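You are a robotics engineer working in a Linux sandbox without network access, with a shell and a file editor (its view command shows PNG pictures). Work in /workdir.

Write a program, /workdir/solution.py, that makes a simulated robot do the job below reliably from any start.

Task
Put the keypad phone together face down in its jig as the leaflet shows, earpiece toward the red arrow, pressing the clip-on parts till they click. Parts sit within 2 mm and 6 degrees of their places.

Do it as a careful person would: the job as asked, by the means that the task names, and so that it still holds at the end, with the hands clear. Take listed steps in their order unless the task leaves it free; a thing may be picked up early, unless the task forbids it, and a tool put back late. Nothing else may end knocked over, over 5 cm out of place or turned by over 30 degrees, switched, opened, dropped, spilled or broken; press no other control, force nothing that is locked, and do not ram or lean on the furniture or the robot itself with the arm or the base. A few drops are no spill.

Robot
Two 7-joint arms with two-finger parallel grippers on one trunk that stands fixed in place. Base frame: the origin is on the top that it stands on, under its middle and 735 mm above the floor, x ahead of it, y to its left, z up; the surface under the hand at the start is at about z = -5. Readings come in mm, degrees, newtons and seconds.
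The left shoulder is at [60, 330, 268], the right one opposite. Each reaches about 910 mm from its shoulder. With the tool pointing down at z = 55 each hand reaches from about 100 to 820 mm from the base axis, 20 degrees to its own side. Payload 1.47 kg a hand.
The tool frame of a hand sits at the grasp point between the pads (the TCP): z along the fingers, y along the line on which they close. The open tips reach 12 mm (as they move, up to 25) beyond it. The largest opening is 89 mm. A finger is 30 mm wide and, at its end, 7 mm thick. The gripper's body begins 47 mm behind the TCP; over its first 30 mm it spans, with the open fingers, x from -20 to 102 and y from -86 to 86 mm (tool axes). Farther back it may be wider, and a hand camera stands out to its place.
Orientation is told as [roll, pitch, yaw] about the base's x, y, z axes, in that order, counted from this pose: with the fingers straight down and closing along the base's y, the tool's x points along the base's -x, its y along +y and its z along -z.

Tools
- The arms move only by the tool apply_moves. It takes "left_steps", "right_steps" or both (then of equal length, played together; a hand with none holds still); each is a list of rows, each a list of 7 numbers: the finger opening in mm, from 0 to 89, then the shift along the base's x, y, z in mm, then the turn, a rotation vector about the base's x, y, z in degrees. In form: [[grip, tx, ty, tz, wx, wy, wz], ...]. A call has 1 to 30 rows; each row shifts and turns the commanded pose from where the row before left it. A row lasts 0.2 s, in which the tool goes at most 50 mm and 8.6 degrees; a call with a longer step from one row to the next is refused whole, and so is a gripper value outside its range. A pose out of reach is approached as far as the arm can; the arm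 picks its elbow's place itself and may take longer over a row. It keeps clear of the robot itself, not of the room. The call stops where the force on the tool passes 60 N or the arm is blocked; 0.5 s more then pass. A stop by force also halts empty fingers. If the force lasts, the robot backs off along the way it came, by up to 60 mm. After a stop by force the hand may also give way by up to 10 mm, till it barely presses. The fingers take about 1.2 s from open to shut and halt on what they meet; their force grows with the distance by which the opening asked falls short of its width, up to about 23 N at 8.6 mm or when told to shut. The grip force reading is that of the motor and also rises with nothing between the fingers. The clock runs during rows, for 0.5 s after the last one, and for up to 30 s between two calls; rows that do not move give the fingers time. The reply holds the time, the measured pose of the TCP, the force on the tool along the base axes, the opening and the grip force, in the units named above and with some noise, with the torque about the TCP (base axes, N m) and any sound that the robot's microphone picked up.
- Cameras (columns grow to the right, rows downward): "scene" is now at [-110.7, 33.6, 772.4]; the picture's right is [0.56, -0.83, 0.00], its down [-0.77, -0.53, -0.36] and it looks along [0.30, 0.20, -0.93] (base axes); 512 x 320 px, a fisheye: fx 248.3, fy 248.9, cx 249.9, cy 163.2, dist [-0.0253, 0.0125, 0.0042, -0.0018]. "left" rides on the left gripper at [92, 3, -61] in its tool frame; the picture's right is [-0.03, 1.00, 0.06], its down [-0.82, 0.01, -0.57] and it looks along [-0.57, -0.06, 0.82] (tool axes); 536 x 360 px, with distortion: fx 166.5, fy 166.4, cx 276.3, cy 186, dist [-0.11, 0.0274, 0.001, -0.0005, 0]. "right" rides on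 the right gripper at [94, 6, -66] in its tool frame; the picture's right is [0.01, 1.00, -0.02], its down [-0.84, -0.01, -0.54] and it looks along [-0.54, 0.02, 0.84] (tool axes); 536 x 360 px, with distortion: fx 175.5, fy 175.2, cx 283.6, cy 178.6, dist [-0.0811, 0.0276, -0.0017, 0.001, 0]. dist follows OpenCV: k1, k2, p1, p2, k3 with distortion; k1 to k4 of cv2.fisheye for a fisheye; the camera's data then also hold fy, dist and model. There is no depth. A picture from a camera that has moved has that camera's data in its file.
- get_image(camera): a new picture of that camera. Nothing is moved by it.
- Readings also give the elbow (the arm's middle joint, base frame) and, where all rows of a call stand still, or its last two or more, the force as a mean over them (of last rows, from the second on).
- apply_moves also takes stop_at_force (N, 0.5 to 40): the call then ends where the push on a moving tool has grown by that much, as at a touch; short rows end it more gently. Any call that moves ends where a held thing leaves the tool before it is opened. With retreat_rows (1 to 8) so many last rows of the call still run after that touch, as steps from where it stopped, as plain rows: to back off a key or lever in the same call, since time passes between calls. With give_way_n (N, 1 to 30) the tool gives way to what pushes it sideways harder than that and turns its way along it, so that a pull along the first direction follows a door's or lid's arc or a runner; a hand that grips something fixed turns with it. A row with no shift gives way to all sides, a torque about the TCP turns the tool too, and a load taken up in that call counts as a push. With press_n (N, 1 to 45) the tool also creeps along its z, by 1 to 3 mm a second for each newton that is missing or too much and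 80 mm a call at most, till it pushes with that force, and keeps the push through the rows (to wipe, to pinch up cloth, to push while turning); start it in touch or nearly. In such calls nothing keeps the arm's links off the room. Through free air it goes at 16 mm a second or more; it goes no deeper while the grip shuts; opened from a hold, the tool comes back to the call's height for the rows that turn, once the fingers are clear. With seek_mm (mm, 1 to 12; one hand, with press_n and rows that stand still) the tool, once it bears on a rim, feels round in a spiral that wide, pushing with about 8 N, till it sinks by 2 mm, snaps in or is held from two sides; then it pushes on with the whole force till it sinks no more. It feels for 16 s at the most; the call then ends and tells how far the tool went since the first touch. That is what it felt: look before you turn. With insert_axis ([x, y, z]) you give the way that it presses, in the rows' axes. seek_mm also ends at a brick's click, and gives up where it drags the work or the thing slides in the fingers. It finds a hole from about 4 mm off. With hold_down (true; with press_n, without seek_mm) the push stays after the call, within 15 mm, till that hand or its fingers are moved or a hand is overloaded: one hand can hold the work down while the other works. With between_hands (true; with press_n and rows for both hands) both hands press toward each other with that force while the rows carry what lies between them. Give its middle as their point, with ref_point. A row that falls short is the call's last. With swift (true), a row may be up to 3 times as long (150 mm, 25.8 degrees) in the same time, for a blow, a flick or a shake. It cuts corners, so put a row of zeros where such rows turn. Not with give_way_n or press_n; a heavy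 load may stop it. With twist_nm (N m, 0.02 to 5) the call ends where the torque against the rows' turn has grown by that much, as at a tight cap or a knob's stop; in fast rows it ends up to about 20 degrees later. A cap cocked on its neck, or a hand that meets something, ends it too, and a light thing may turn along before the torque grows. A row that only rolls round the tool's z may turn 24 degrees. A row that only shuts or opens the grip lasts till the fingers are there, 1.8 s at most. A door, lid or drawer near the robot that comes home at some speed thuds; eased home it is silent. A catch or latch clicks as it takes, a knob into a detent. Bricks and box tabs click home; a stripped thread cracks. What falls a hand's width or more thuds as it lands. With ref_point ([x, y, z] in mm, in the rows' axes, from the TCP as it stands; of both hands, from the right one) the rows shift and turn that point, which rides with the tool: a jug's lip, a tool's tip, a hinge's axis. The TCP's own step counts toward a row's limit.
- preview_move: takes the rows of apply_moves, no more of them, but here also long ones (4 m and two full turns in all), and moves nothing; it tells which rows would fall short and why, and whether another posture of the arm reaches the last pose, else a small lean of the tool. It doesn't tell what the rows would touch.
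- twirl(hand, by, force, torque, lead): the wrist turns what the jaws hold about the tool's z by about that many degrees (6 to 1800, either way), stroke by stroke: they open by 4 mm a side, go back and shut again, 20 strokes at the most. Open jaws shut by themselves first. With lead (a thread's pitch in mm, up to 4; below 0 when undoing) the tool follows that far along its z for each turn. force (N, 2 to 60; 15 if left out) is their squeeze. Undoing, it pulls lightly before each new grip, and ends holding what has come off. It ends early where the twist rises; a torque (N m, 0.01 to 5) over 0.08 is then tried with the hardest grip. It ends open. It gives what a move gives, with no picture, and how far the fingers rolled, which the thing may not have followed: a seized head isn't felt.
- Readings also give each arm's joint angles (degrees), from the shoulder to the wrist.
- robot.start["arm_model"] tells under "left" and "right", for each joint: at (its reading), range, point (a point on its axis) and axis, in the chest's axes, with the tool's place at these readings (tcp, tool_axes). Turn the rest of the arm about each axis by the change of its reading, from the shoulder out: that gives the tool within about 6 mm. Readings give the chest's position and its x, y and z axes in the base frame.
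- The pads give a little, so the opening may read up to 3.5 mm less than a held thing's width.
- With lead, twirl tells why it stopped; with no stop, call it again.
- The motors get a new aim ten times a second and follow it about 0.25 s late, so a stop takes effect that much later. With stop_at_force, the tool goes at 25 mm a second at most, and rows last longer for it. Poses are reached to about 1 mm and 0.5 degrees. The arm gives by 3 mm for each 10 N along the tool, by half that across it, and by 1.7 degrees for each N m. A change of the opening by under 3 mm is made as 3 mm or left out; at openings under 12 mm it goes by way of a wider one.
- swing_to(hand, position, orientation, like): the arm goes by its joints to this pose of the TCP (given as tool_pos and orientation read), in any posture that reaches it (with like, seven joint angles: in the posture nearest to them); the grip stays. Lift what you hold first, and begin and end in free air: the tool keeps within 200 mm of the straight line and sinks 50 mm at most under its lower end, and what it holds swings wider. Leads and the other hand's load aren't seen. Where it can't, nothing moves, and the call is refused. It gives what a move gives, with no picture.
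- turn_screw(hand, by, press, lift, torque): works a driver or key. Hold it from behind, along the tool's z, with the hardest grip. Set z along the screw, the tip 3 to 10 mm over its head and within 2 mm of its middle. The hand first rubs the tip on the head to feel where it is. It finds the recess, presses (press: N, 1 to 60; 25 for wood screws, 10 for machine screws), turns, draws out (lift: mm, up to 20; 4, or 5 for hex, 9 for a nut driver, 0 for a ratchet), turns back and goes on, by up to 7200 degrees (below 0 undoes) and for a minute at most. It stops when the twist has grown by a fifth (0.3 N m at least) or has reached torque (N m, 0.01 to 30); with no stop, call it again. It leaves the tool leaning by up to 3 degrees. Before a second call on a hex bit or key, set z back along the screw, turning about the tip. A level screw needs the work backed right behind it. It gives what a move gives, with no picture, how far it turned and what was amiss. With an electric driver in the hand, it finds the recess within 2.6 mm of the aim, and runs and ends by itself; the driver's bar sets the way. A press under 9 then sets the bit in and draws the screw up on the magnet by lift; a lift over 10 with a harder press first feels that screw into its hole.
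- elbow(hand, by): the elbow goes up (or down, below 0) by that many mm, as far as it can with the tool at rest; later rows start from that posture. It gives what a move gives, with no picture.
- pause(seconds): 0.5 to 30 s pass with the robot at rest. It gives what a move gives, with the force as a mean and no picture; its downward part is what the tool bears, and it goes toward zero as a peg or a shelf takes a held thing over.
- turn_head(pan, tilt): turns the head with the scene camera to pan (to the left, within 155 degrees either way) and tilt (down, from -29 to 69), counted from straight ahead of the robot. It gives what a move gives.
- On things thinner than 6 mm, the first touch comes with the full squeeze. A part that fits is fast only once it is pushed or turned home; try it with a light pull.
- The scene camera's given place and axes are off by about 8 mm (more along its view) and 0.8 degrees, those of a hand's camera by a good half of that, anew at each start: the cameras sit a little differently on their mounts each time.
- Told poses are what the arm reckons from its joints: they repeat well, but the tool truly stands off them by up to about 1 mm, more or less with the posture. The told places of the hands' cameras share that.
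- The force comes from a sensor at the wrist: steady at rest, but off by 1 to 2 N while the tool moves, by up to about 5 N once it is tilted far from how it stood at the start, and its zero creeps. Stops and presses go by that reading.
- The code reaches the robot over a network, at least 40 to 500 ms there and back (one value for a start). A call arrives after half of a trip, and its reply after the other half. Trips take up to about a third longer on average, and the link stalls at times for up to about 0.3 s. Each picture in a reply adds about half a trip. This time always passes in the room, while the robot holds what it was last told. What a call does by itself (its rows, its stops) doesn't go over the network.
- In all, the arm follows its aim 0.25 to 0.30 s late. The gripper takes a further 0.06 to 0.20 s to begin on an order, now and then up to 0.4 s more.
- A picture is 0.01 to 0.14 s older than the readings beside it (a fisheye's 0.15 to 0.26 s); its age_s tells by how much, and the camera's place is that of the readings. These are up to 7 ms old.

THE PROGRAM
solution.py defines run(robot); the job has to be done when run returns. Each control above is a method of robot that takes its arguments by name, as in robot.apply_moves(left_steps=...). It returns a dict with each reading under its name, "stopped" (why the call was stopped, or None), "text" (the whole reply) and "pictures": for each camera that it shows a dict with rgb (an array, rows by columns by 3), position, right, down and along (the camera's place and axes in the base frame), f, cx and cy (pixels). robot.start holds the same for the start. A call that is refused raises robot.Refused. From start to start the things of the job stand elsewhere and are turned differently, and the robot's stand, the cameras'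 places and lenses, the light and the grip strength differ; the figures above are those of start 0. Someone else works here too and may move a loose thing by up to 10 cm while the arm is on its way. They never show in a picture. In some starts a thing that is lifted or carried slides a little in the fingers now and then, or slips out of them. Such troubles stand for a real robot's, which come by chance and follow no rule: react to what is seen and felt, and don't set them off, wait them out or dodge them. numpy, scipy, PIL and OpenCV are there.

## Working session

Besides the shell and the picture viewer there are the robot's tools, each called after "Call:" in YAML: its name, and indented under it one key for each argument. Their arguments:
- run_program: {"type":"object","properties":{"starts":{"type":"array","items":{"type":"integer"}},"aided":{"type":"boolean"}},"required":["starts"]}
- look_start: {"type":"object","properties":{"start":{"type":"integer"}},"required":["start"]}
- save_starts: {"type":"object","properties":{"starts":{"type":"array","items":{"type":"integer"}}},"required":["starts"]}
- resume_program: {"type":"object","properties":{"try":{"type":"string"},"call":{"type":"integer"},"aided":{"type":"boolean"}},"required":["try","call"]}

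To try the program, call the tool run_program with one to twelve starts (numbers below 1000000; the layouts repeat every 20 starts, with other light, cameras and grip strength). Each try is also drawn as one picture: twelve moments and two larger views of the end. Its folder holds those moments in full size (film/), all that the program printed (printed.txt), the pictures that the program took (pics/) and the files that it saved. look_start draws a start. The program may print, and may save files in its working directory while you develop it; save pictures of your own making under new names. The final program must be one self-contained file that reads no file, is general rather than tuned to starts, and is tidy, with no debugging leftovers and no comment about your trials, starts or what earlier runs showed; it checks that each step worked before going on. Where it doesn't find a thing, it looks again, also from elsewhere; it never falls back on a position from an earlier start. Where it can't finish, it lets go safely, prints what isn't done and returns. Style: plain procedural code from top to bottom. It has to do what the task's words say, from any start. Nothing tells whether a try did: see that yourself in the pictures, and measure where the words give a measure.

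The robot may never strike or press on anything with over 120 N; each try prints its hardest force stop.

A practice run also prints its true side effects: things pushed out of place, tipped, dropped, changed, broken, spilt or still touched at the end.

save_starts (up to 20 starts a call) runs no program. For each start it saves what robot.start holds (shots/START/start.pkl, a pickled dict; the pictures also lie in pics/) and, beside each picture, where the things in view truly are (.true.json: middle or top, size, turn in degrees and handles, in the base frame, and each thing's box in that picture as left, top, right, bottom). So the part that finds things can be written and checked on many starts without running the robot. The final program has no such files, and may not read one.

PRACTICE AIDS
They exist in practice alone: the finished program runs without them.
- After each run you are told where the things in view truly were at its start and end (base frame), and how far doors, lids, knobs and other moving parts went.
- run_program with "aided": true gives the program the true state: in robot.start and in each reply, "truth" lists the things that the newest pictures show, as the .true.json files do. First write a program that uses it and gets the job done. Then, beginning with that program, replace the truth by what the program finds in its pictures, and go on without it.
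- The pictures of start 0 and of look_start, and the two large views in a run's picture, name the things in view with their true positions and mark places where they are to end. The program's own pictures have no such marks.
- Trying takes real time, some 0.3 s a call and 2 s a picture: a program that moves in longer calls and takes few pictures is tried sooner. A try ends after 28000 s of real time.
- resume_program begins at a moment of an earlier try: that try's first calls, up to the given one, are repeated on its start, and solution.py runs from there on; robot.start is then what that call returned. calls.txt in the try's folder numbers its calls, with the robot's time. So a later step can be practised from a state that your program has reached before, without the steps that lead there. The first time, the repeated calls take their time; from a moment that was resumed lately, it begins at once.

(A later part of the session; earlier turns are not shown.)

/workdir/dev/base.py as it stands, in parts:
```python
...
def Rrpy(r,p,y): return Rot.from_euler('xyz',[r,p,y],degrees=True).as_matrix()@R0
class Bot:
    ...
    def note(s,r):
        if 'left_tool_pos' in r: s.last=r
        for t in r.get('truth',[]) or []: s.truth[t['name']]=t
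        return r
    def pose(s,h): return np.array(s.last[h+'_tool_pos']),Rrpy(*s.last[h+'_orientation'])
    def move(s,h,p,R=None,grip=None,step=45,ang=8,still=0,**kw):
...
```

```bash
cd /workdir; ls -R runs/005_start17 | head -60; head -c 5000 runs/005_start17/printed.txt; cat runs/005_start17/calls.txt | head -8
```

```text
runs/005_start17:
calls.txt
film
film.png
pics
printed.txt
shots.pkl
solution.py

runs/005_start17/film:
00_0s.png
01_0s.png
02_5s.png
03_5s.png
04_10s.png
05_10s.png
06_15s.png
07_15s.png
08_22s.png
09_22s.png
10_24s.png
11_24s.png

runs/005_start17/pics:
000_left.json
000_left.png
000_right.json
000_right.png
000_scene.json
000_scene.png
002_left.json
002_left.png
005_left.json
005_left.png
007_left.json
007_left.png
009_left.json
009_left.png
012_left.json
012_left.png
014_left.json
014_left.png
016_left.json
016_left.png
018_left.json
018_left.png
021_left.json
021_left.png
023_left.json
023_left.png
025_left.json
025_left.png
028_left.json
028_left.png
030_left.json
030_left.png
/workdir/runs/005_start17 ['.link', 'solution.py', 'printed.txt', 'pics']
<class 'list'> [{'name': 'front shell', 'centre': [309.0, 154.0, 18.0], 'size': [56.0, 126.0, 11.0], 'yaw': -84.0, 'tilt': 0, 'foot_top_z': [13.0, 24.0]}, {'name': 'display', 'centre': [273.0, 236.0, 17.0], 'size': [46.0, 40.0, 8.0], 'yaw': -101.0, 'tilt': 0, 'foot_top_z': [13.0, 21.0]}, {'name': 'keypad', 'centre': [348.0, 228.0, 17.0], 'size': [46.0, 38.0, 8.0], 'yaw': -90.0, 'tilt': 0, 'foot_top_z': [13.0, 21.0]}, {'name': 'round menu key', 'centre': [280.0, 306.0, 17.0], 'size': [19.0, 19.0, 8.0], 'yaw': -95.0, 'tilt': 0, 'foot_top_z': [13.0, 21.0]}, {'name': 'green call key', 'centre': [334.0, 301.0, 17.0], 'size': [13.0, 12.0, 8.0], 'yaw': -95.0, 'tilt': 0, 'foot_top_z': [13.0, 21.0]},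 {'name': 'red call key', 'centre': [389.0, 296.0, 17.0], 'size': [13.0, 12.0, 8.0], 'yaw': -95.0, 'tilt': 0, 'foot_top_z': [13.0, 21.0]}, {'name': 'earpiece', 'centre': [413.0, 219.0, 16.0], 'size': [16.0, 7.0, 6.0], 'yaw': 95.0, 'tilt': 0, 'foot_top_z': [13.0, 18.0]}, {'name': 'green circuit board', 'centre': [287.0, -79.0, 15.0], 'size': [50.0, 120.0, 4.0], 'yaw': -91.0, 'tilt': 0, 'foot_top_z': [13.0, 17.0]}, {'name': 'camera', 'centre': [403.0, -84.0, 16.0], 'size': [12.0, 12.0, 6.0], 'yaw': 89.0, 'tilt': 0, 'foot_top_z': [13.0, 19.0]}, {'name': 'ringer speaker', 'centre': [410.0, -158.0, 16.0], 'size': [30.0, 14.0, 6.0], 'yaw': 82.0, 'tilt': 0, 'foot_top_z': [13.0, 18.0]}, {'name': 'rear frame', 'centre': [275.0, -170.0, 19.0], 'size': [56.0, 126.0, 14.0], 'yaw': -101.0, 'tilt': 0, 'foot_top_z': [1
time_s: 3.3
left_tool_pos: [389.0, 251.0, 308.7]
left_orientation: [0.0, 0.0, 0.0]
left_force: [0.2, 0.1, -0.2]
left_torque: [-0.01, 0.03, -0.01]
left_grip_width: 88.8
left_finger_force: 0.0
left_joint angles: [59.5, -35.3, -34.7, 128.9, -19.4, 81.8, -147.1]
left_elbow: [18.0, 461.0, 531.8]
right_tool_pos: [329.3, -403.7, 296.0]
right_orientation: [0.0, 0.5, 0.7]
right_force: [-0.4, -0.1, -0.4]
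right_torque: [0.02, -0.07, 0.01]
right_grip_width: 88.8
right_finger_force: 0.0
right_joint angles: [36.8, -51.5, -34.5, 137.9, -26.3, 88.8, -166.3]
right_elbow: [-84.0, -475.0, 483.9]
right joints allow a turn about the tool's z of: [360.0, -70.0]
the right forearm leant on something, up to 102 N
chest position: [-0.3, -0.2, 268.0]
chest axes: [[1.0, 0.0, 0.0], [0.0, 1.0, 0.0], [0.0, 0.0, 1.0]]
head pan, tilt: [-33.3, 64.3]
hardest press of base, trunk or arm so far: 99 N
stops so far: 1
stopped in row 7 (right hand): the arm was blocked (forearm on something outside); the commanded pose is now the measured one dict_keys(['stopped', 'text', 'time_s', 'left_tool_pos', 'left_orientation', 'left_force', 'left_torque', 'left_grip_width', 'left_finger_force', 'left_joint angles', 'left_elbow', 'right_tool_pos', 'right_orientation', 'right_force', 'right_torque', 'right_grip_width', 'right_finger_force', 'right_joint angles', 'right_elbow', "right joints allow a turn about the tool's z of", 'the right forearm leant on something, up to 102 N', 'chest position', 'chest axes', 'head pan, tilt', 'hardest press of base, trunk or arm so far', 'stops so far', 'stopped in row 7 (right hand)', 'truth', 'pictures']) [] 1.304147720336914
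taken dict_keys(['stopped', 'text', 'taken', 'truth', 'pictures']) 0.5076816082000732
[np.float64(510.0), np.float64(202.0), 250]  [510.0, 202.2, 249.9] [0.1, -14.8, 0.0] [63.8, -15.1, -43.2, 128.8, -20.3, 50.0, -148.2]
[np.float64(510.0), np.float64(107.0), 250]  [509.4, 106.4, 249.9] [-0.2, -15.2, -0.1] [68.3, -5.0, -38.3, 121.8, -13.7, 49.6, -142.6]
[np.float64(510.0), np.float64(17.0), 250]  [510.4, 16.8, 249.9] [0.0, -15.2, 0.0] [70.2, 6.7, -33.6, 110.5, -6.8, 52.0, -139.2]
[np.float64(510.0), np.float64(-78.0), 250]  [510.0, -77.6, 250.2] [0.0, -15.1, 0.0] [73.4, 20.5, -32.9, 94.1, 0.8, 57.3, -137.0]
[np.float64(486.0), np.float64(-78.0), 170]  [486.2, -77.6, 169.4] [0.3, -14.7, -0.1] [74.0, 21.9, -30.3, 105.4, 0.0, 45.4, -133.5]
[np.float64(486.0), np.float64(17.0), 170]  [485.6, 16.4, 170.7] [-0.1, -15.2, 0.2] [75.4, 9.1, -37.1, 122.0, -6.4, 38.9, -136.0]
[np.float64(486.0), np.float64(107.0), 170]  [486.3, 106.8, 169.8] [-0.4, -15.0, 0.1] [70.1, -2.2, -40.3, 133.3, -14.4, 36.0, -139.5]
[np.float64(486.0), np.float64(202.0), 170]  [485.8, 202.2, 169.8] [0.3, -14.9, -0.2] [64.8, -12.6, -46.3, 140.7, -24.0, 36.1, -144.1]
[np.float64(462.0), np.float64(202.0), 90]  [462.2, 201.8, 90.4] [-0.2, -14.8, 0.0] [65.5, -2.5, -48.3, 149.7, -18.9, 18.6, -145.9]
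[np.float64(462.0), np.float64(107.0), 90]  [461.9, 106.8, 90.1] [0.2, -15.1, 0.0] [70.4, 6.2, -39.5, 141.4, -11.0, 21.3, -138.7]
[np.float64(462.0), np.float64(17.0), 90]  [461.5, 17.2, 89.9] [0.1, -15.1, 0.0] [75.5, 15.9, -35.2, 129.8, -2.5, 25.9, -135.6]
[np.float64(462.0), np.float64(-78.0), 90]  [462.2, -78.0, 89.7] [0.1, -15.1, 0.0] [76.6, 26.9, -30.2, 113.5, 2.8, 33.1, -131.9]
1 3.3 s apply_moves
2 3.5 s get_image
3 5.2 s apply_moves
4 5.4 s get_image
5 7.0 s apply_moves
6 7.1 s get_image
7 8.6 s apply_moves
8 8.7 s get_image
```

View /workdir/runs/005_start17/film.png

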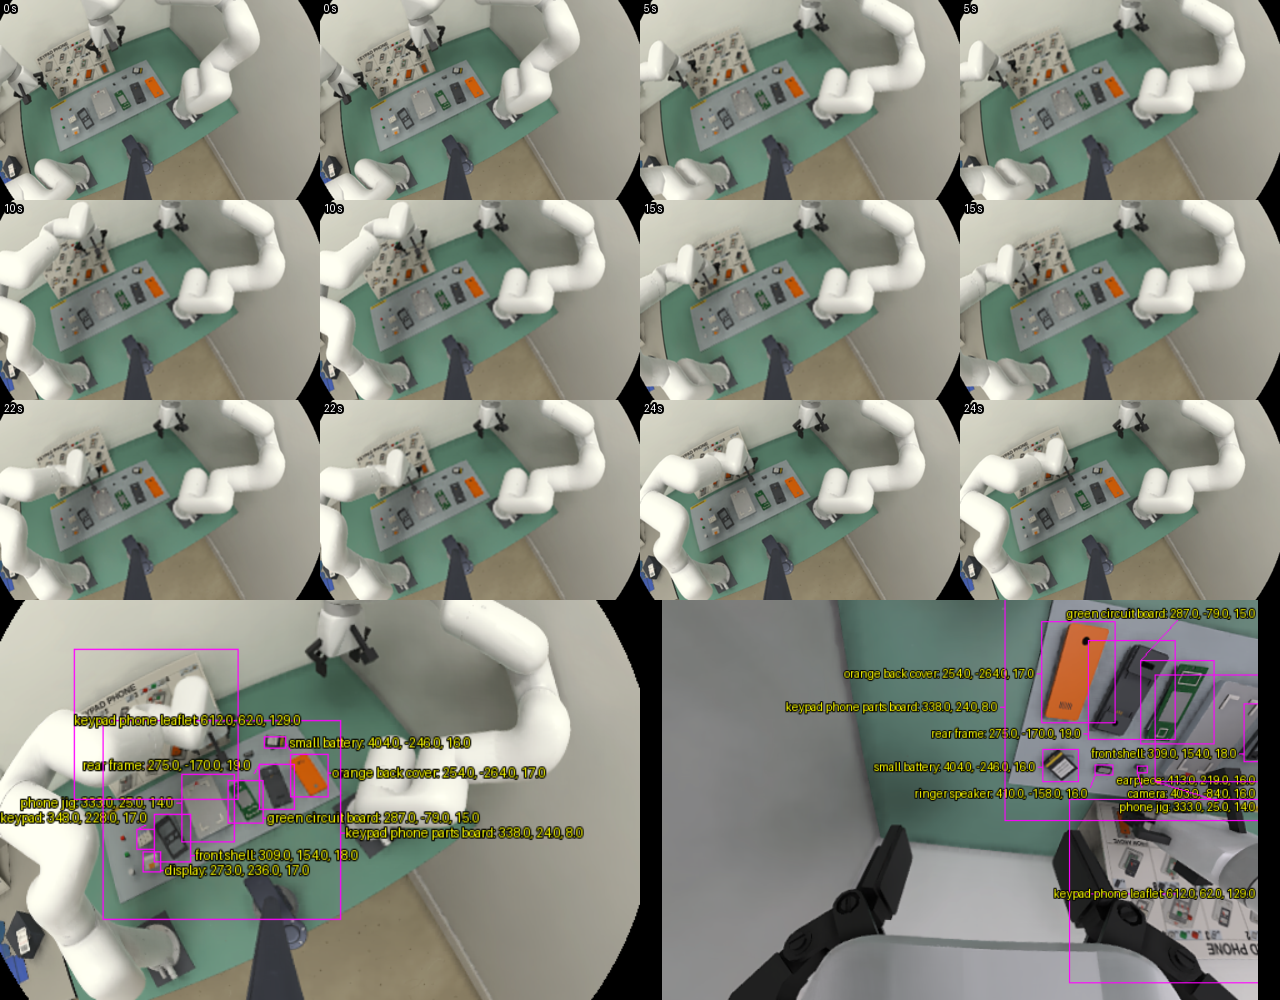

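```bash
cd /workdir; cat > dev/mont.py <<'E'
import pickle,sys,cv2,numpy as np
def mont(ims,cols,scale=1,out='/workdir/pics/a.png',labels=None):
    ims=[cv2.resize(i,None,fx=scale,fy=scale,interpolation=cv2.INTER_CUBIC) if scale!=1 else i.copy() for i in ims]
    ims=[np.dstack([i]*3) if i.ndim==2 else i for i in ims]
    H=max(i.shape[0] for i in ims);W=max(i.shape[1] for i in ims)
    rows=-(-len(ims)//cols); M=np.zeros((rows*H,cols*W,3),np.uint8)
    for k,i in enumerate(ims):
        i=np.ascontiguousarray(np.clip(i,0,255).astype(np.uint8))
        if labels is not None: cv2.putText(i,str(labels[k]),(3,14),0,0.45,(255,255,0),1)
        M[k//cols*H:k//cols*H+i.shape[0],k%cols*W:k%cols*W+i.shape[1]]=i
    cv2.imwrite(out,M[...,::-1])
if __name__=='__main__':
    S=pickle.load(open(sys.argv[1]+'/shots.pkl','rb'))
    idx=eval(sys.argv[2])
    mont([S[i]['pic']['rgb'][::-1,::-1] for i in idx],int(sys.argv[3]),float(sys.argv[4]),labels=[f"{i} {S[i]['tag']}" for i in idx],out=sys.argv[5] if len(sys.argv)>5 else '/workdir/pics/a.png')
E
python3 dev/mont.py runs/005_start17 "range(12)" 3 1.2
```

```text
(no output)
```

View /workdir/pics/a.png

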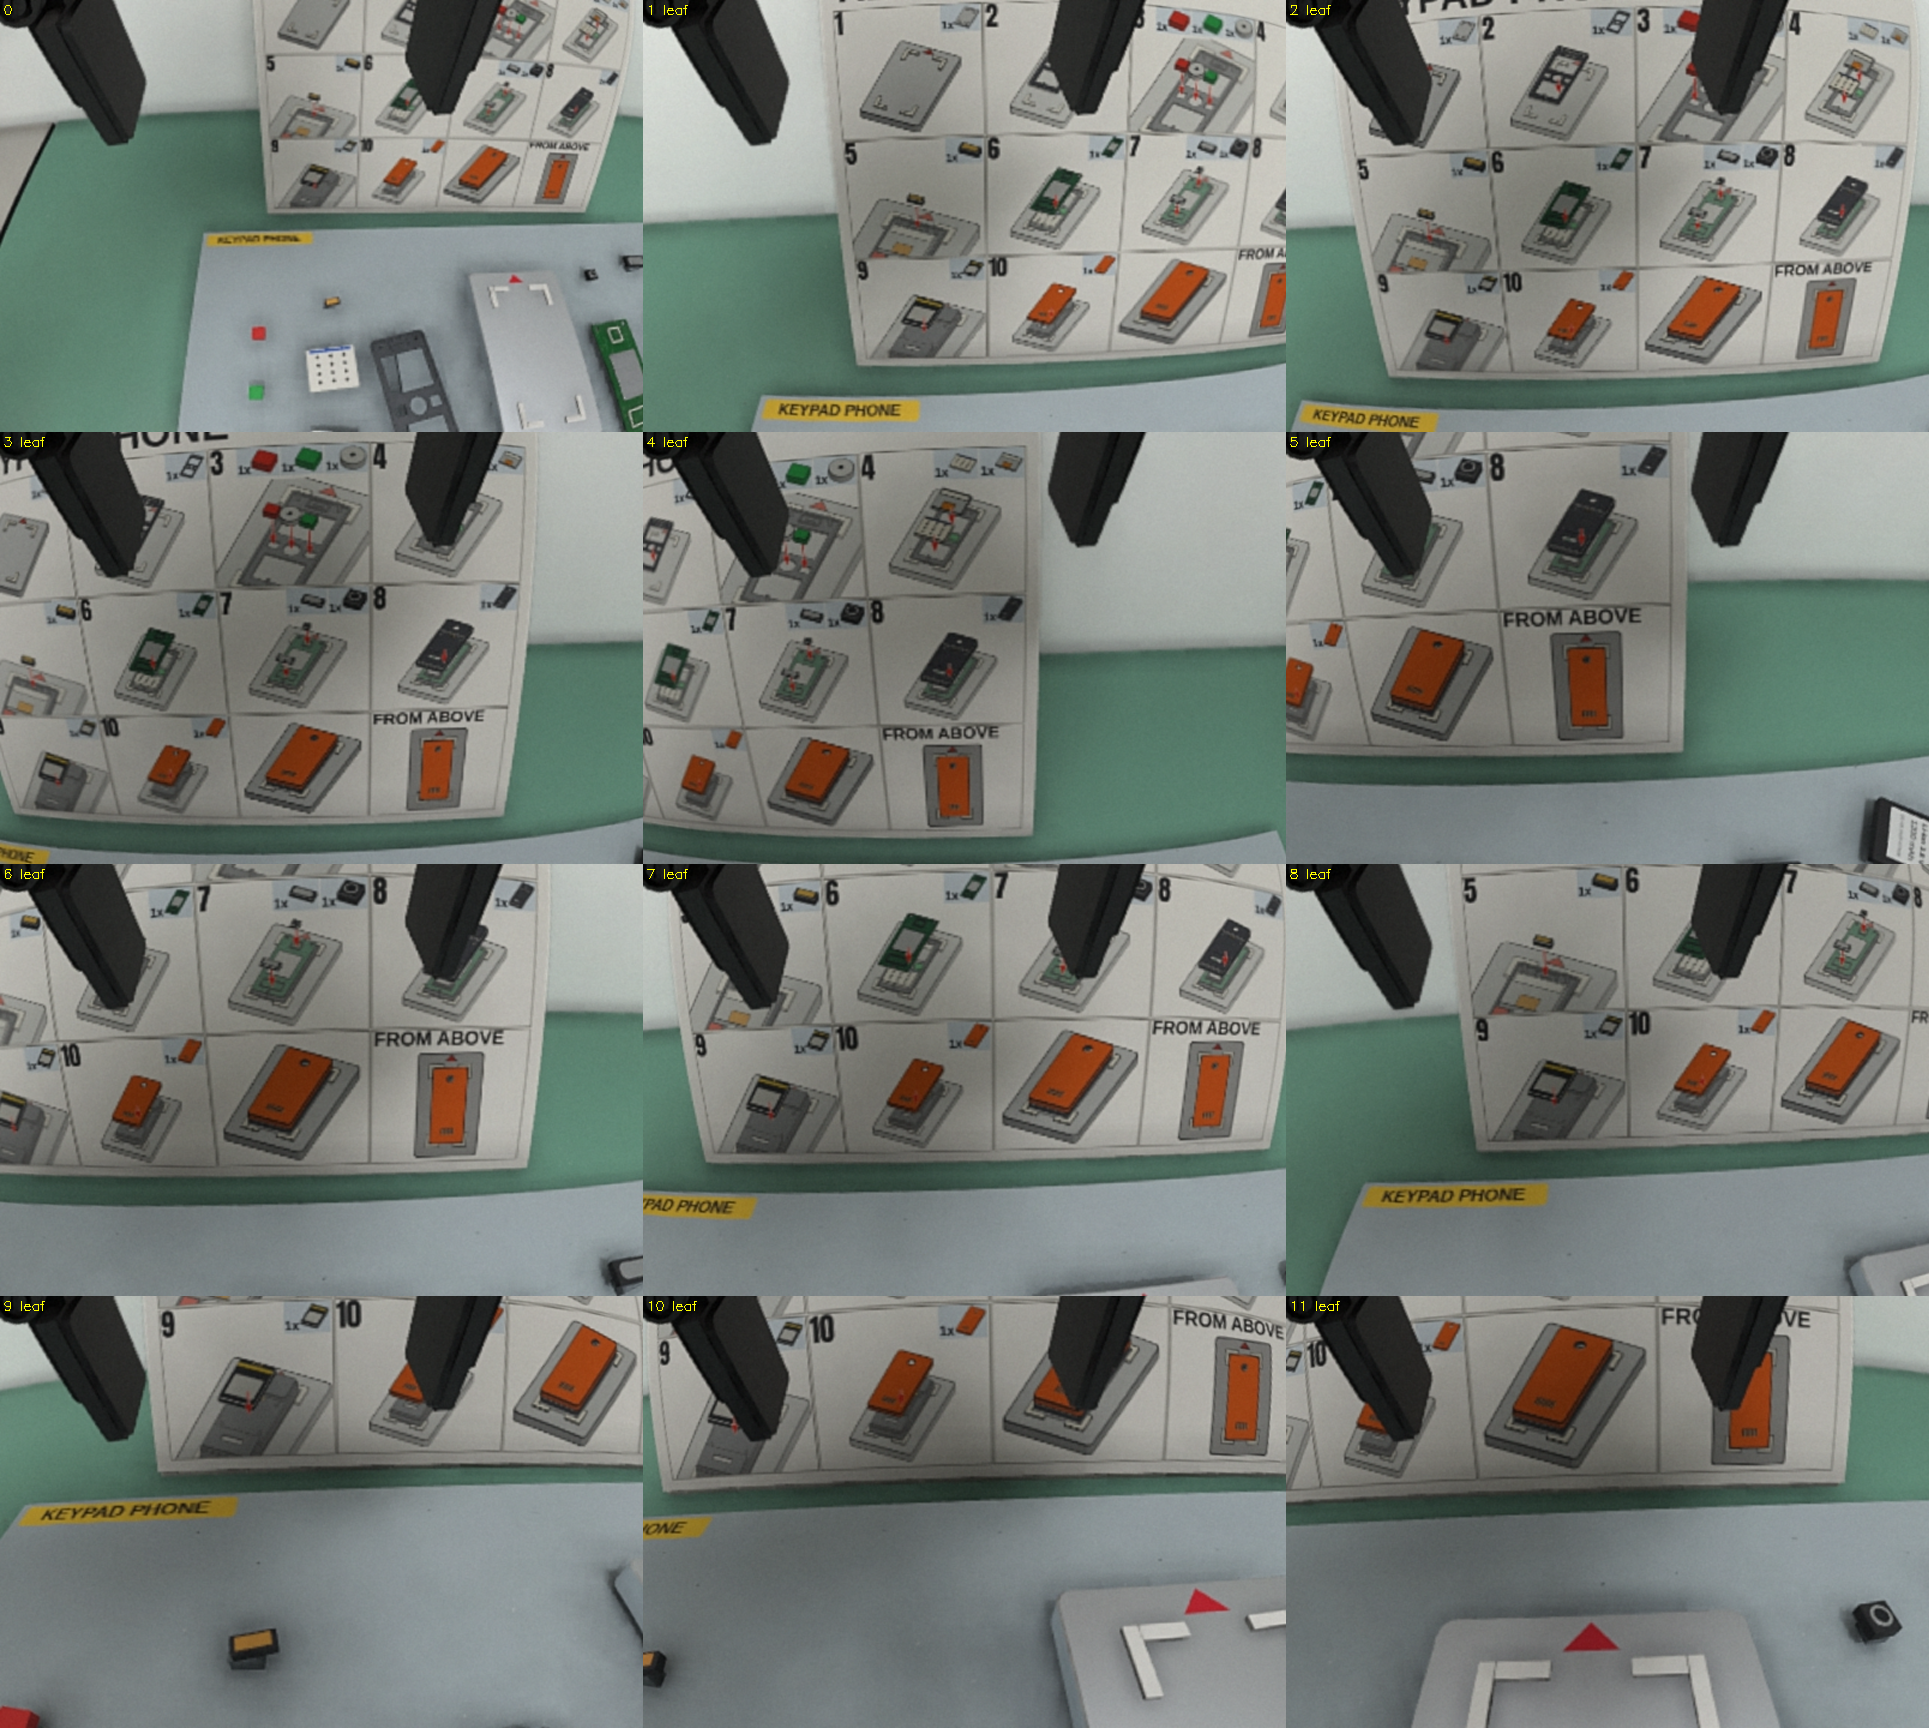

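```bash
cd /workdir; cat > dev/geo.py <<'E'
import numpy as np, cv2, pickle, json, glob
from scipy.spatial.transform import Rotation as Rot
def camR(p):
    M=np.array([p['right'],p['down'],p['along']],float).T
    u,_,v=np.linalg.svd(M); return u@v
def proj_cam(p,Q):
    z=np.maximum(Q[...,2],1e-3); x=Q[...,0]/z; y=Q[...,1]/z; d=p['dist']
    if p['model']=='fisheye':
        r=np.hypot(x,y)+1e-9; t=np.arctan(r); t2=t*t
        k=t*(1+t2*(d[0]+t2*(d[1]+t2*(d[2]+t2*d[3]))))/r; X=x*k;Y=y*k
    else:
        r2=x*x+y*y; k=1+r2*(d[0]+r2*(d[1]+r2*d[4]))
        X=x*k+2*d[2]*x*y+d[3]*(r2+2*x*x); Y=y*k+d[2]*(r2+2*y*y)+2*d[3]*x*y
        bad=(1+3*d[0]*r2+5*d[1]*r2*r2<0.1)|(r2>9); X=np.where(bad,99,X)
    return np.stack([p['f']*X+p['cx'],p['fy']*Y+p['cy']],-1)
def proj(p,P): return proj_cam(p,(P-p['position'])@camR(p))
def plane(p,o,u,v,w,h,interp=cv2.INTER_CUBIC):
    a,b=np.meshgrid(np.arange(w),np.arange(h))
    P=np.array(o)+a[...,None]*np.array(u)+b[...,None]*np.array(v)
    m=np.clip(proj(p,P),-1e4,1e4).astype(np.float32)
    return cv2.remap(p['rgb'],m[...,0],m[...,1],interp)
def start(s):
    d=pickle.load(open(f'/workdir/shots/{s}/start.pkl','rb')); t={}
    for f in glob.glob(f'/workdir/shots/{s}/pics/*.true.json'):
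        for th in json.load(open(f))['things']: t[th['name']]=th
    return d,t
E
cat > /tmp/a.py <<'E'
import sys;sys.path.insert(0,'/workdir/dev')
from geo import *; from mont import mont
ims=[]
for s in range(20):
    d,t=start(s); z=t['phone jig']['foot_top_z'][0]-8
    im=plane(d['pictures']['scene'],[900,800,z],[0,-4,0],[-4,0,0],400,275)
    for y in (-500,-600,500): cv2.line(im,((800-y)//4,0),((800-y)//4,275),(255,0,0),1)
    ims.append(im)
mont(ims,4,1,labels=range(20))
ims=[]
for s in range(60):
    d,t=start(s); L=t['keypad phone leaflet']; a=np.radians(L['yaw']); u=np.array([np.cos(a),np.sin(a),0]); n=np.array([-np.sin(a),np.cos(a),0])
    W,D,H=L['size']; c=np.array(L['centre'])
    top=c-u*W/2+[0,0,H/2]+n*(-D/2+H*0.36); bot=c-u*W/2-[0,0,H/2]-n*D/2
    cams=['right','left','scene']
    ims.append(plane(d['pictures']['right'],top,u*W/300,(bot-top)/200,300,200))
mont(ims,6,1,labels=range(60),out='/workdir/pics/b.png')
E
python3 /tmp/a.py
```

```text
(no output)
```

View /workdir/pics/a.png

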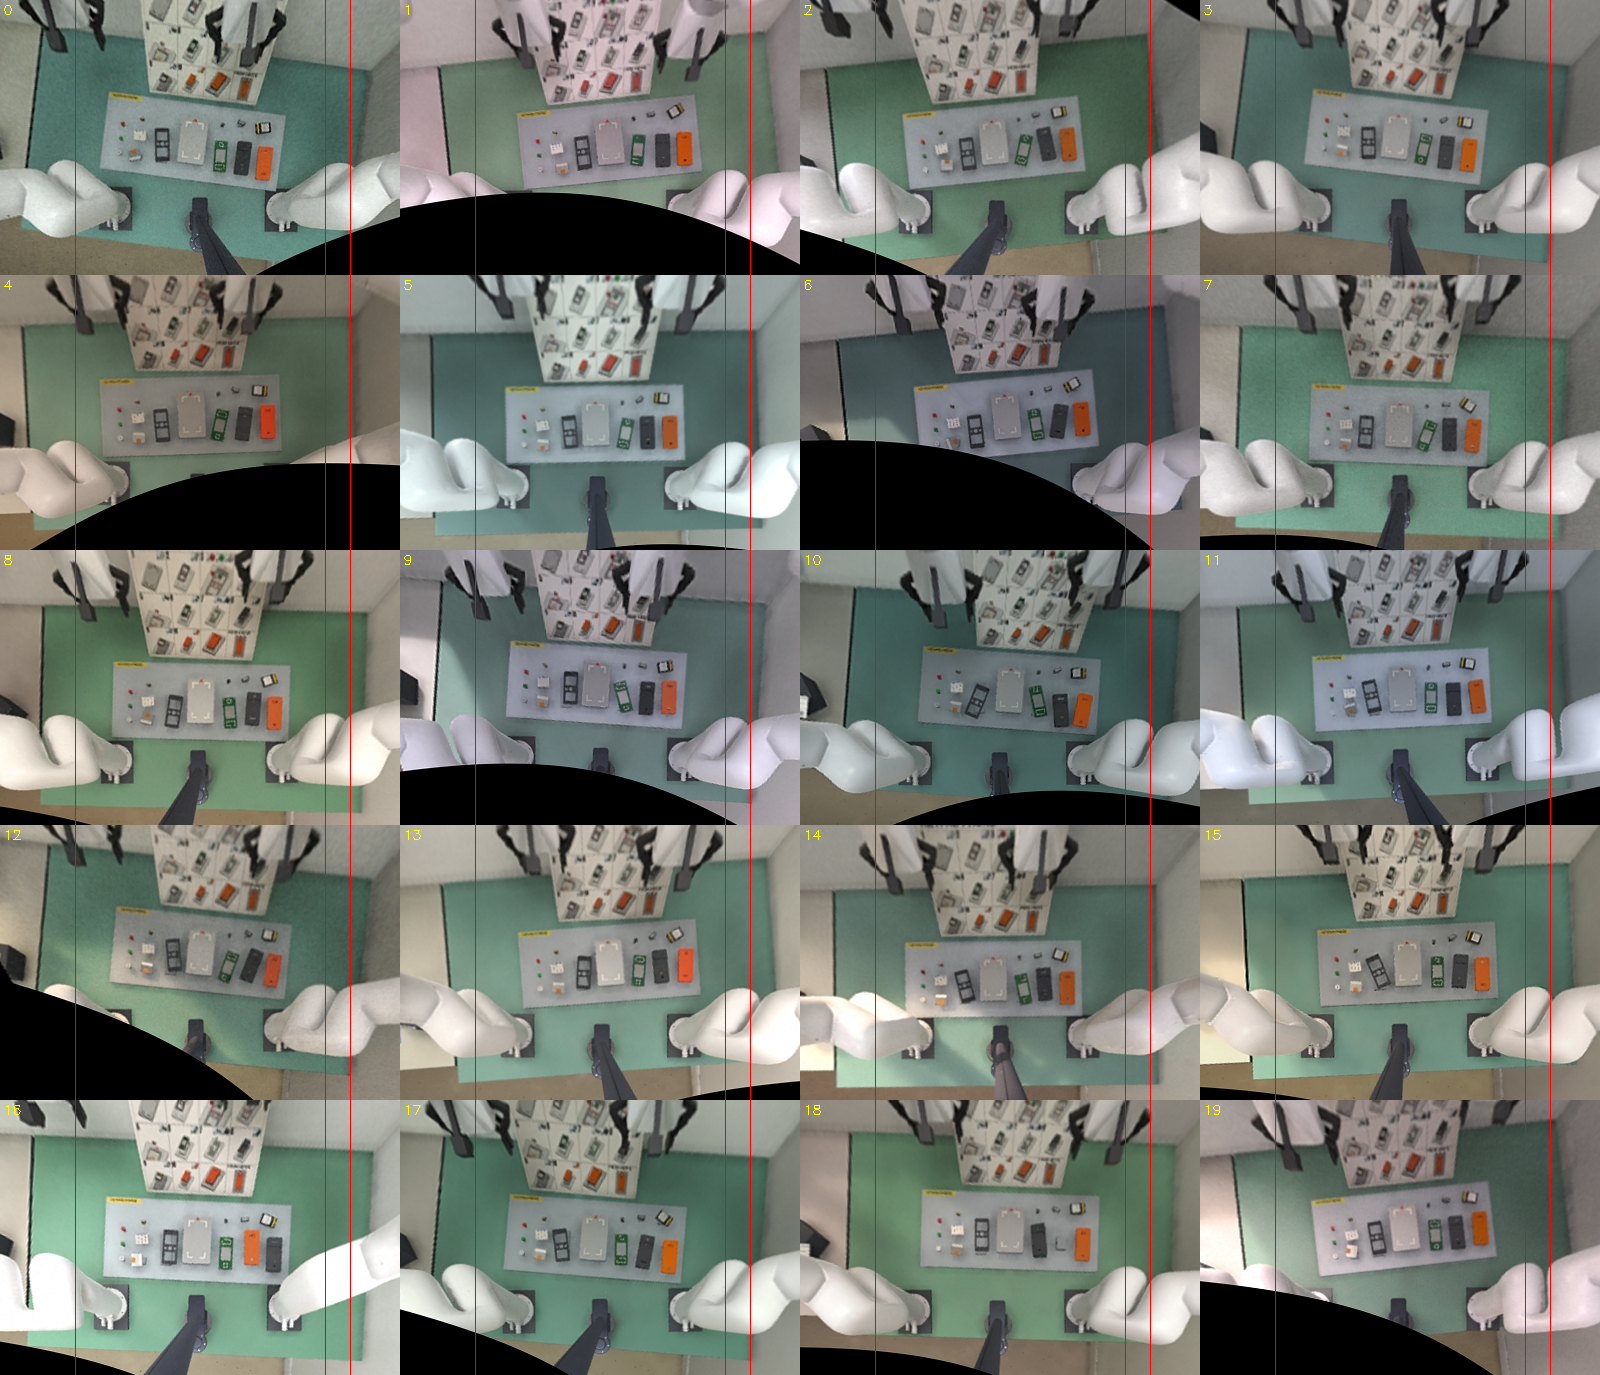

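View /workdir/pics/b.png

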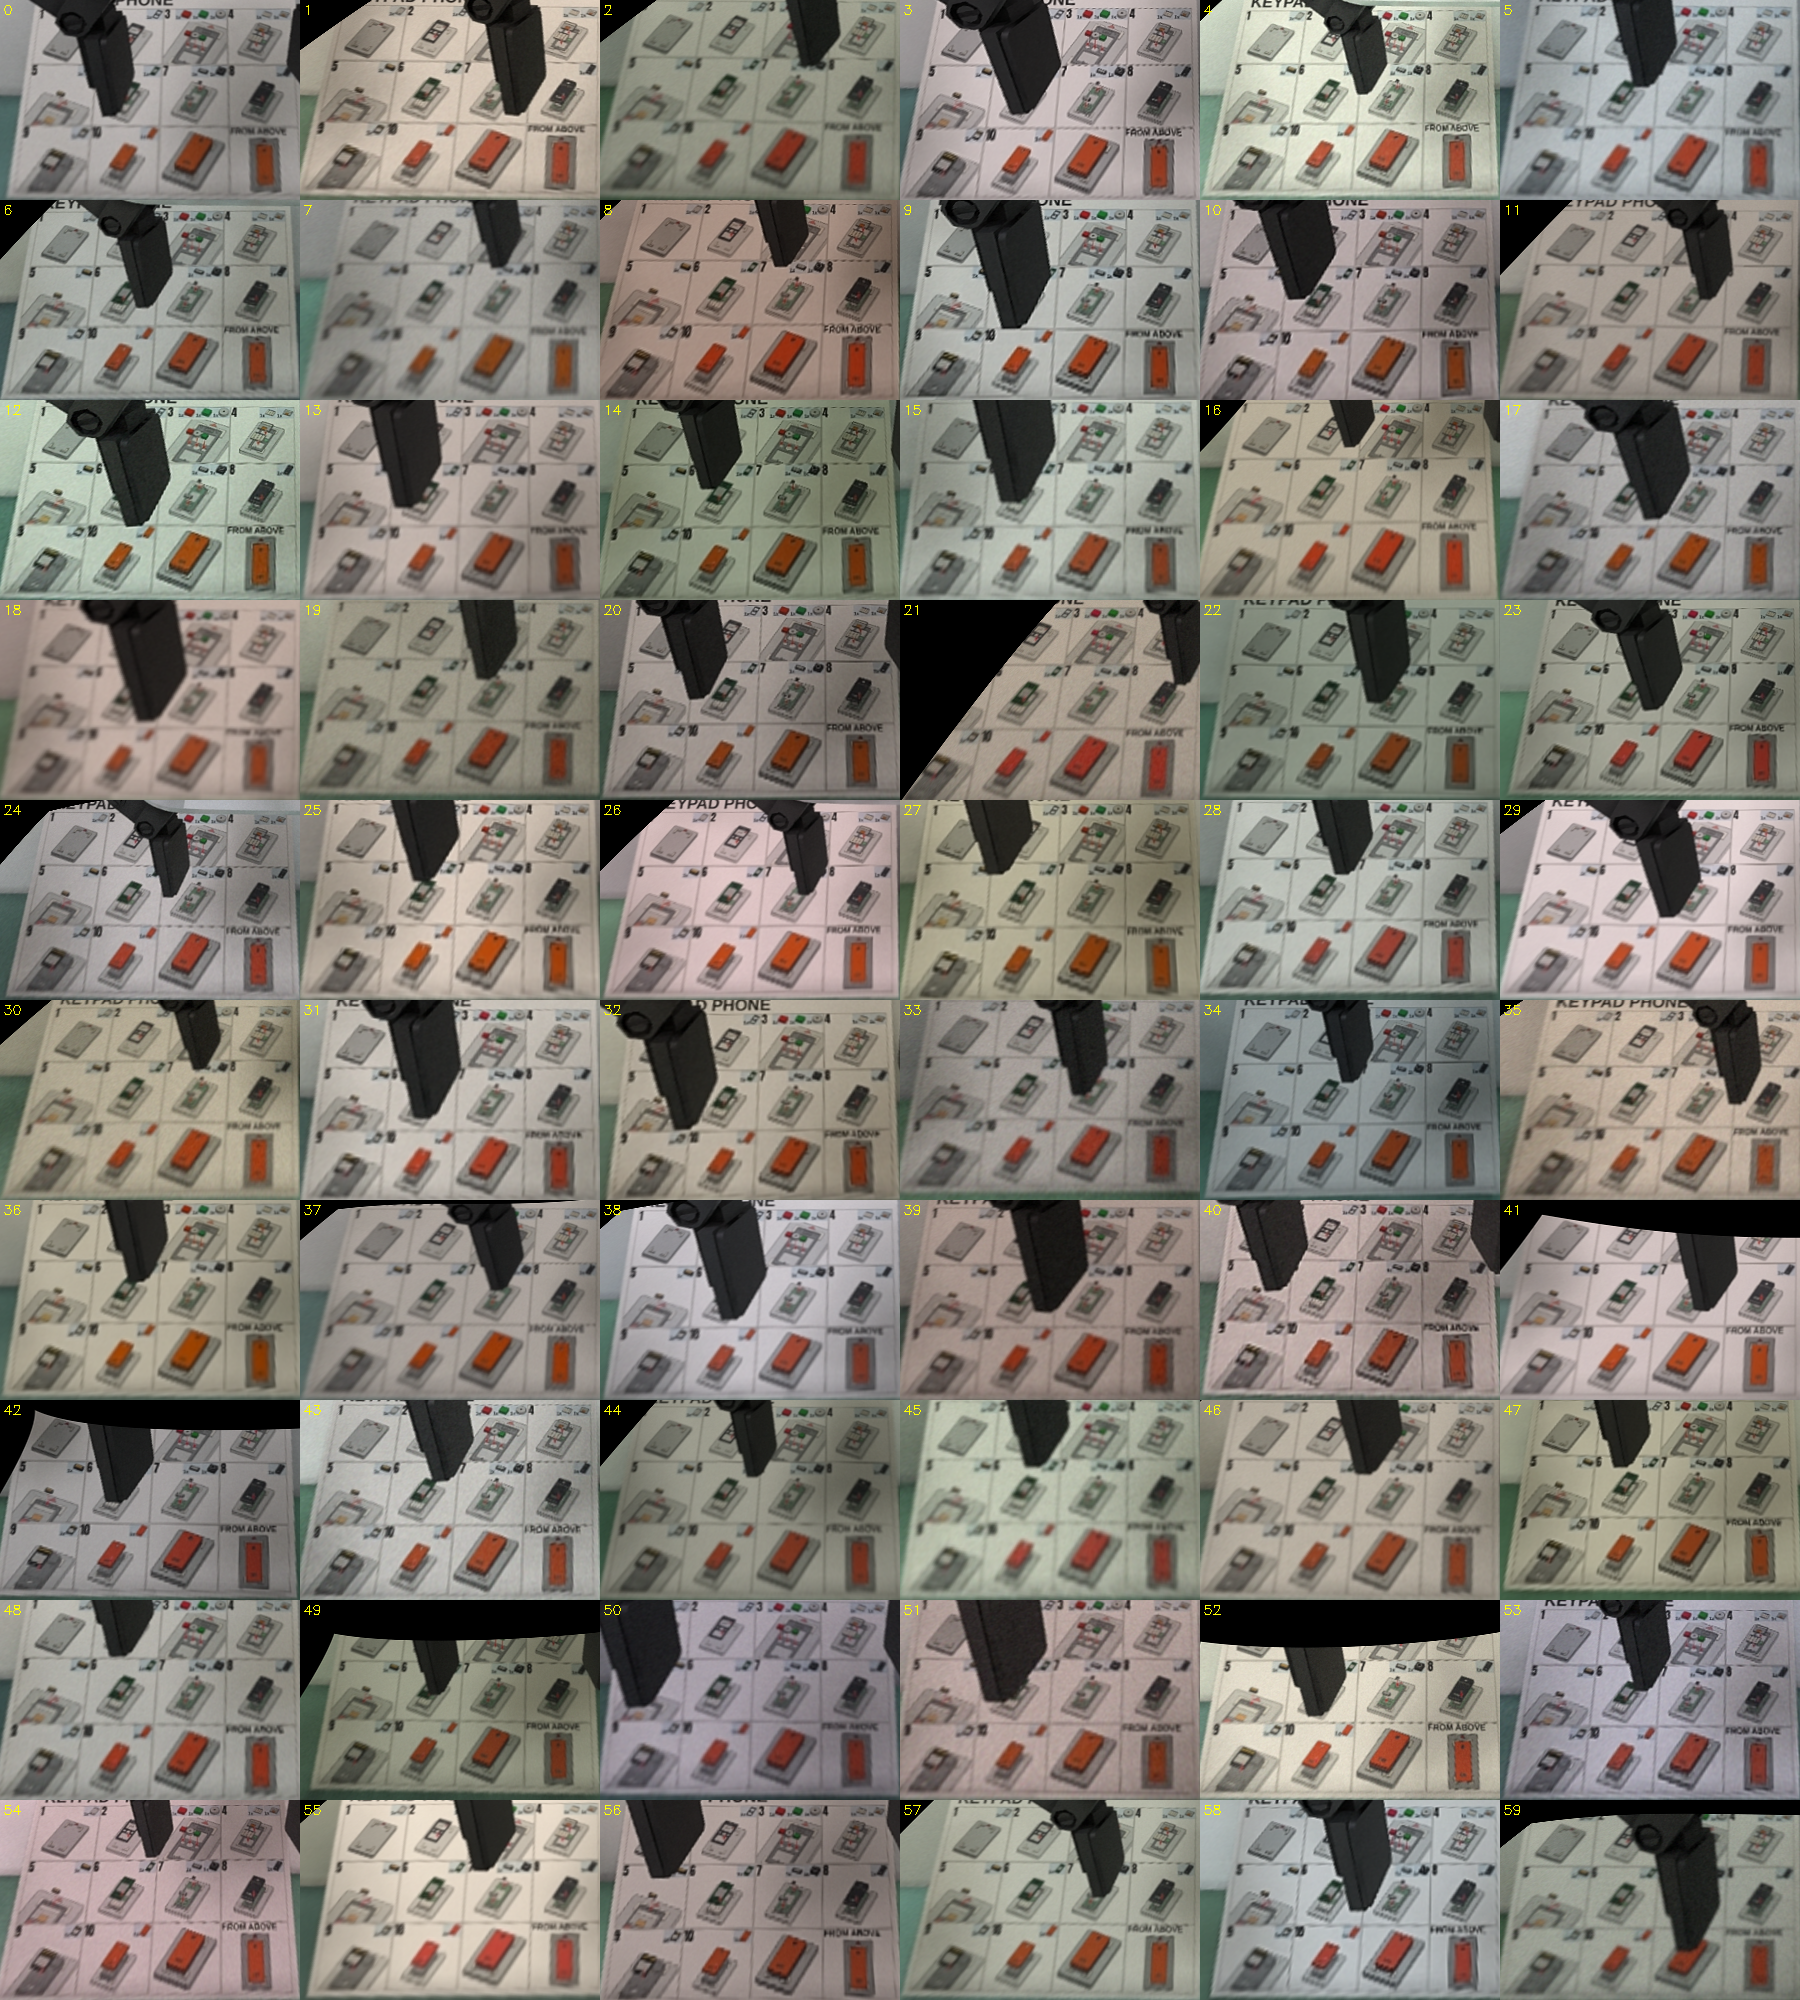

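```bash
cd /workdir; cat > dev/e2.py <<'E'
def run(robot):
    b=Bot(robot)
    def prev(h,pts):
        p0,Ra=b.pose(h); y0=b.last[h+'_orientation'][2]; rows=[]
        for p,y in pts:
            rows.append([89,*map(float,np.array(p)-p0),0,0,float(y-y0)]); p0=np.array(p);y0=y
        t=time.time()
        r=robot.preview_move(**{h+'_steps':rows}); print(h,pts,'\n',{k:v for k,v in r.items() if k not in('truth','text')},round(time.time()-t,2))
    c=b.truth['orange back cover']['centre']; k=b.truth['round menu key']['centre']; j=b.truth['phone jig']['centre']
    for y in (0,-90,-180,-270,45,90):
        prev('right',[([380,-150,150],y/2),([380,-150,150],y),([c[0],c[1],100],y),([c[0],c[1],30],y)])
    for y in (0,90,180,270,-45,-90):
        prev('left',[([380,200,150],y/2),([380,200,150],y),([k[0],k[1],100],y),([k[0],k[1],30],y)])
    def show(r,h): print(r['stopped'],r[h+'_tool_pos'],r[h+'_orientation'],r[h+'_joint angles'],r[h+'_elbow'],r['time_s'])
    for h in('right','left'):
        show(b.last,h)
        r=b.note(robot.elbow(hand=h,by=200)); show(r,h); print(r['text'][-400:])
    h='right'
    show(b.move(h,[380,-150,150],Rrpy(0,0,-90)),h)
    show(b.move(h,[380,-150,100],Rrpy(0,0,-180)),h)
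    show(b.move(h,[330,-200,100],Rrpy(0,0,-180)),h)
    show(b.note(robot.elbow(hand=h,by=200)),h)
    show(b.move(h,[300,-220,100],Rrpy(0,0,-180)),h)
    show(b.note(robot.elbow(hand=h,by=200)),h)
    h='left'
    show(b.move(h,[380,200,150],Rrpy(0,0,90)),h)
    show(b.move(h,[380,200,100],Rrpy(0,0,180)),h)
    show(b.move(h,[330,250,100],Rrpy(0,0,180)),h)
    show(b.move(h,[k[0],k[1],100],Rrpy(0,0,180)),h)
    show(b.move(h,[k[0],k[1],50],Rrpy(0,0,180)),h)
    show(b.note(robot.elbow(hand=h,by=200)),h)
    print(b.last['text'])
E
cat dev/base.py dev/e2.py > solution.py
```

```text
(no output)
```

Call:
run_program:
  starts: [14]
  aided: true

```text
start 14: the program ran to its end; ended at 33 s after 26 calls; force stops 0; side effects: none; picture: runs/006_start14/film.png
truly, at the start (base frame, mm): front shell middle [252.0, 137.0, 18.0], turned 104.0 degrees; display middle [198.0, 229.0, 16.0], turned -91.0 degrees; keypad middle [273.0, 230.0, 16.0], turned -85.0 degrees; round menu key middle [198.0, 300.0, 16.0], turned -90.0 degrees; green call key middle [253.0, 301.0, 16.0], turned -90.0 degrees; red call key middle [308.0, 301.0, 16.0], turned -90.0 degrees; earpiece middle [337.0, 231.0, 15.0], turned 101.0 degrees; green circuit board middle [239.0, -92.0, 14.0], turned 101.0 degrees; camera middle [364.0, -77.0, 15.0], turned -80.0 degrees; ringer speaker middle [370.0, -149.0, 15.0], turned -82.0 degrees; rear frame middle [256.0, -173.0, 18.0], turned 94.0 degrees; small battery middle [369.0, -237.0, 15.0], turned 161.0 degrees; orange back cover middle [241.0, -263.0, 16.0], turned 90.0 degrees; keypad phone leaflet middle [554.0, 27.0, 126.0], turned -90.0 degrees; phone jig middle [279.0, 26.0, 13.0], turned -90.0 degrees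; keypad phone parts board middle [284.0, 26.0, 7.0], turned -90.0 degrees
truly, at the end (base frame, mm): front shell middle [252.0, 137.0, 18.0], turned 104.0 degrees; display middle [198.0, 229.0, 16.0], turned -91.0 degrees; keypad middle [273.0, 230.0, 16.0], turned -85.0 degrees; round menu key middle [198.0, 300.0, 16.0], turned -90.0 degrees; green call key middle [253.0, 301.0, 16.0], turned -90.0 degrees; red call key middle [308.0, 301.0, 16.0], turned -90.0 degrees; earpiece middle [337.0, 231.0, 15.0], turned 101.0 degrees; green circuit board middle [239.0, -92.0, 14.0], turned 101.0 degrees; camera middle [364.0, -77.0, 15.0], turned -80.0 degrees; ringer speaker middle [370.0, -149.0, 15.0], turned -82.0 degrees; rear frame middle [256.0, -173.0, 18.0], turned 94.0 degrees; small battery middle [369.0, -237.0, 15.0], turned 161.0 degrees; orange back cover middle [241.0, -263.0, 16.0], turned 90.0 degrees; keypad phone parts board middle [284.0, 26.0, 7.0], turned -90.0 degrees; phone jig middle [279.0, 26.0, 13.0], turned -90.0 degrees; keypad phone leaflet middle [554.0, 27.0, 126.0], turned -90.0 degrees
0.1]
right_torque: [0.01, 0.01, 0.0]
right_grip_width: 88.7
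right_finger_force: 0.0
right_joint angles: [40.9, -13.1, -2.6, 120.3, -0.5, 72.6, -141.4]
right_elbow: [49.9, -342.0, 565.0]
chest position: [0.1, 0.0, 268.0]
chest axes: [[1.0, 0.0, 0.0], [0.0, 1.0, 0.0], [0.0, 0.0, 1.0]]
head pan, tilt: [15.5, 68.8]
None [380.3, -150.3, 149.0] [-0.2, 0.1, -90.1] [27.0, -13.2, 2.1, 144.7, 1.0, 48.6, -61.5] [45.1, -335.0, 565.0] 9.6
None [380.3, -149.3, 100.1] [0.5, -0.1, -179.7] [18.0, -6.9, 11.7, 147.8, 1.6, 39.3, 28.1] [72.1, -315.0, 565.0] 12.8
None [330.7, -199.2, 100.6] [-0.1, 0.0, 179.8] [17.8, -20.9, 8.6, 160.9, 5.0, 39.9, 22.2] [3.9, -340.0, 559.8] 14.8
None [330.5, -199.2, 100.5] [-0.1, 0.0, 179.9] [17.8, -20.9, 8.6, 160.9, 5.0, 39.9, 22.2] [3.9, -340.0, 559.8] 15.9
None [299.7, -221.3, 100.6] [-0.2, 0.0, 179.8] [18.1, -30.2, 7.3, 167.6, 5.6, 42.5, 20.4] [-38.9, -355.0, 547.9] 17.9
None [299.6, -221.2, 100.5] [-0.1, 0.0, 179.9] [18.1, -30.1, 7.3, 167.6, 5.6, 42.5, 20.4] [-38.9, -355.0, 547.9] 19.0
None [378.9, 200.4, 149.4] [0.1, -0.2, 89.9] [17.9, -17.9, 4.3, 149.0, 1.6, 49.1, -69.2] [19.9, 339.0, 563.1] 22.3
None [380.4, 199.8, 100.3] [-0.1, 0.2, -179.9] [6.0, -11.7, 16.6, 152.4, 5.1, 38.8, 18.5] [48.0, 315.7, 565.0] 25.6
None [329.6, 250.1, 99.7] [0.1, 0.3, -179.9] [6.1, -25.9, 11.8, 164.6, 7.8, 40.7, 10.9] [-22.0, 328.1, 554.0] 26.9
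None [198.2, 300.9, 101.2] [-0.1, -0.2, -179.7] [58.2, -112.4, -57.8, 181.2, -57.3, 111.9, 59.6] [-50.0, 593.0, 182.2] 30.1
None [200.2, 299.3, 93.4] [0.0, -0.7, 179.8] [60.1, -115.5, -63.1, 181.0, -62.0, 115.3, 61.2] [-36.0, 591.1, 163.0] 31.9
None [200.2, 299.4, 93.4] [0.1, -0.7, 179.8] [60.1, -115.6, -63.1, 181.0, -62.0, 115.4, 61.1] [-36.0, 591.1, 163.0] 33.0
time_s: 33.0
left_tool_pos: [200.2, 299.4, 93.4]
left_orientation: [0.1, -0.7, 179.8]
left_force: [-0.2, 0.1, 0.1]
left_torque: [-0.01, -0.03, 0.0]
left_grip_width: 88.7
left_finger_force: 0.1
left_joint angles: [60.1, -115.6, -63.1, 181.0, -62.0, 115.4, 61.1]
left_elbow: [-36.0, 591.1, 163.0]
left hand out of reach, approached as far as the arm can: row 1
right_tool_pos: [299.6, -221.3, 100.5]
right_orientation: [-0.1, 0.0, 179.9]
right_force: [0.3, -0.3, -0.4]
right_torque: [0.05, 0.04, 0.0]
right_grip_width: 88.7
right_finger_force: 0.0
right_joint angles: [18.1, -30.1, 7.3, 167.6, 5.6, 42.5, 20.4]
right_elbow: [-38.9, -355.0, 547.9]
chest position: [0.1, 0.0, 268.0]
chest axes: [[1.0, 0.0, 0.0], [0.0, 1.0, 0.0], [0.0, 0.0, 1.0]]
head pan, tilt: [15.5, 68.8]
```

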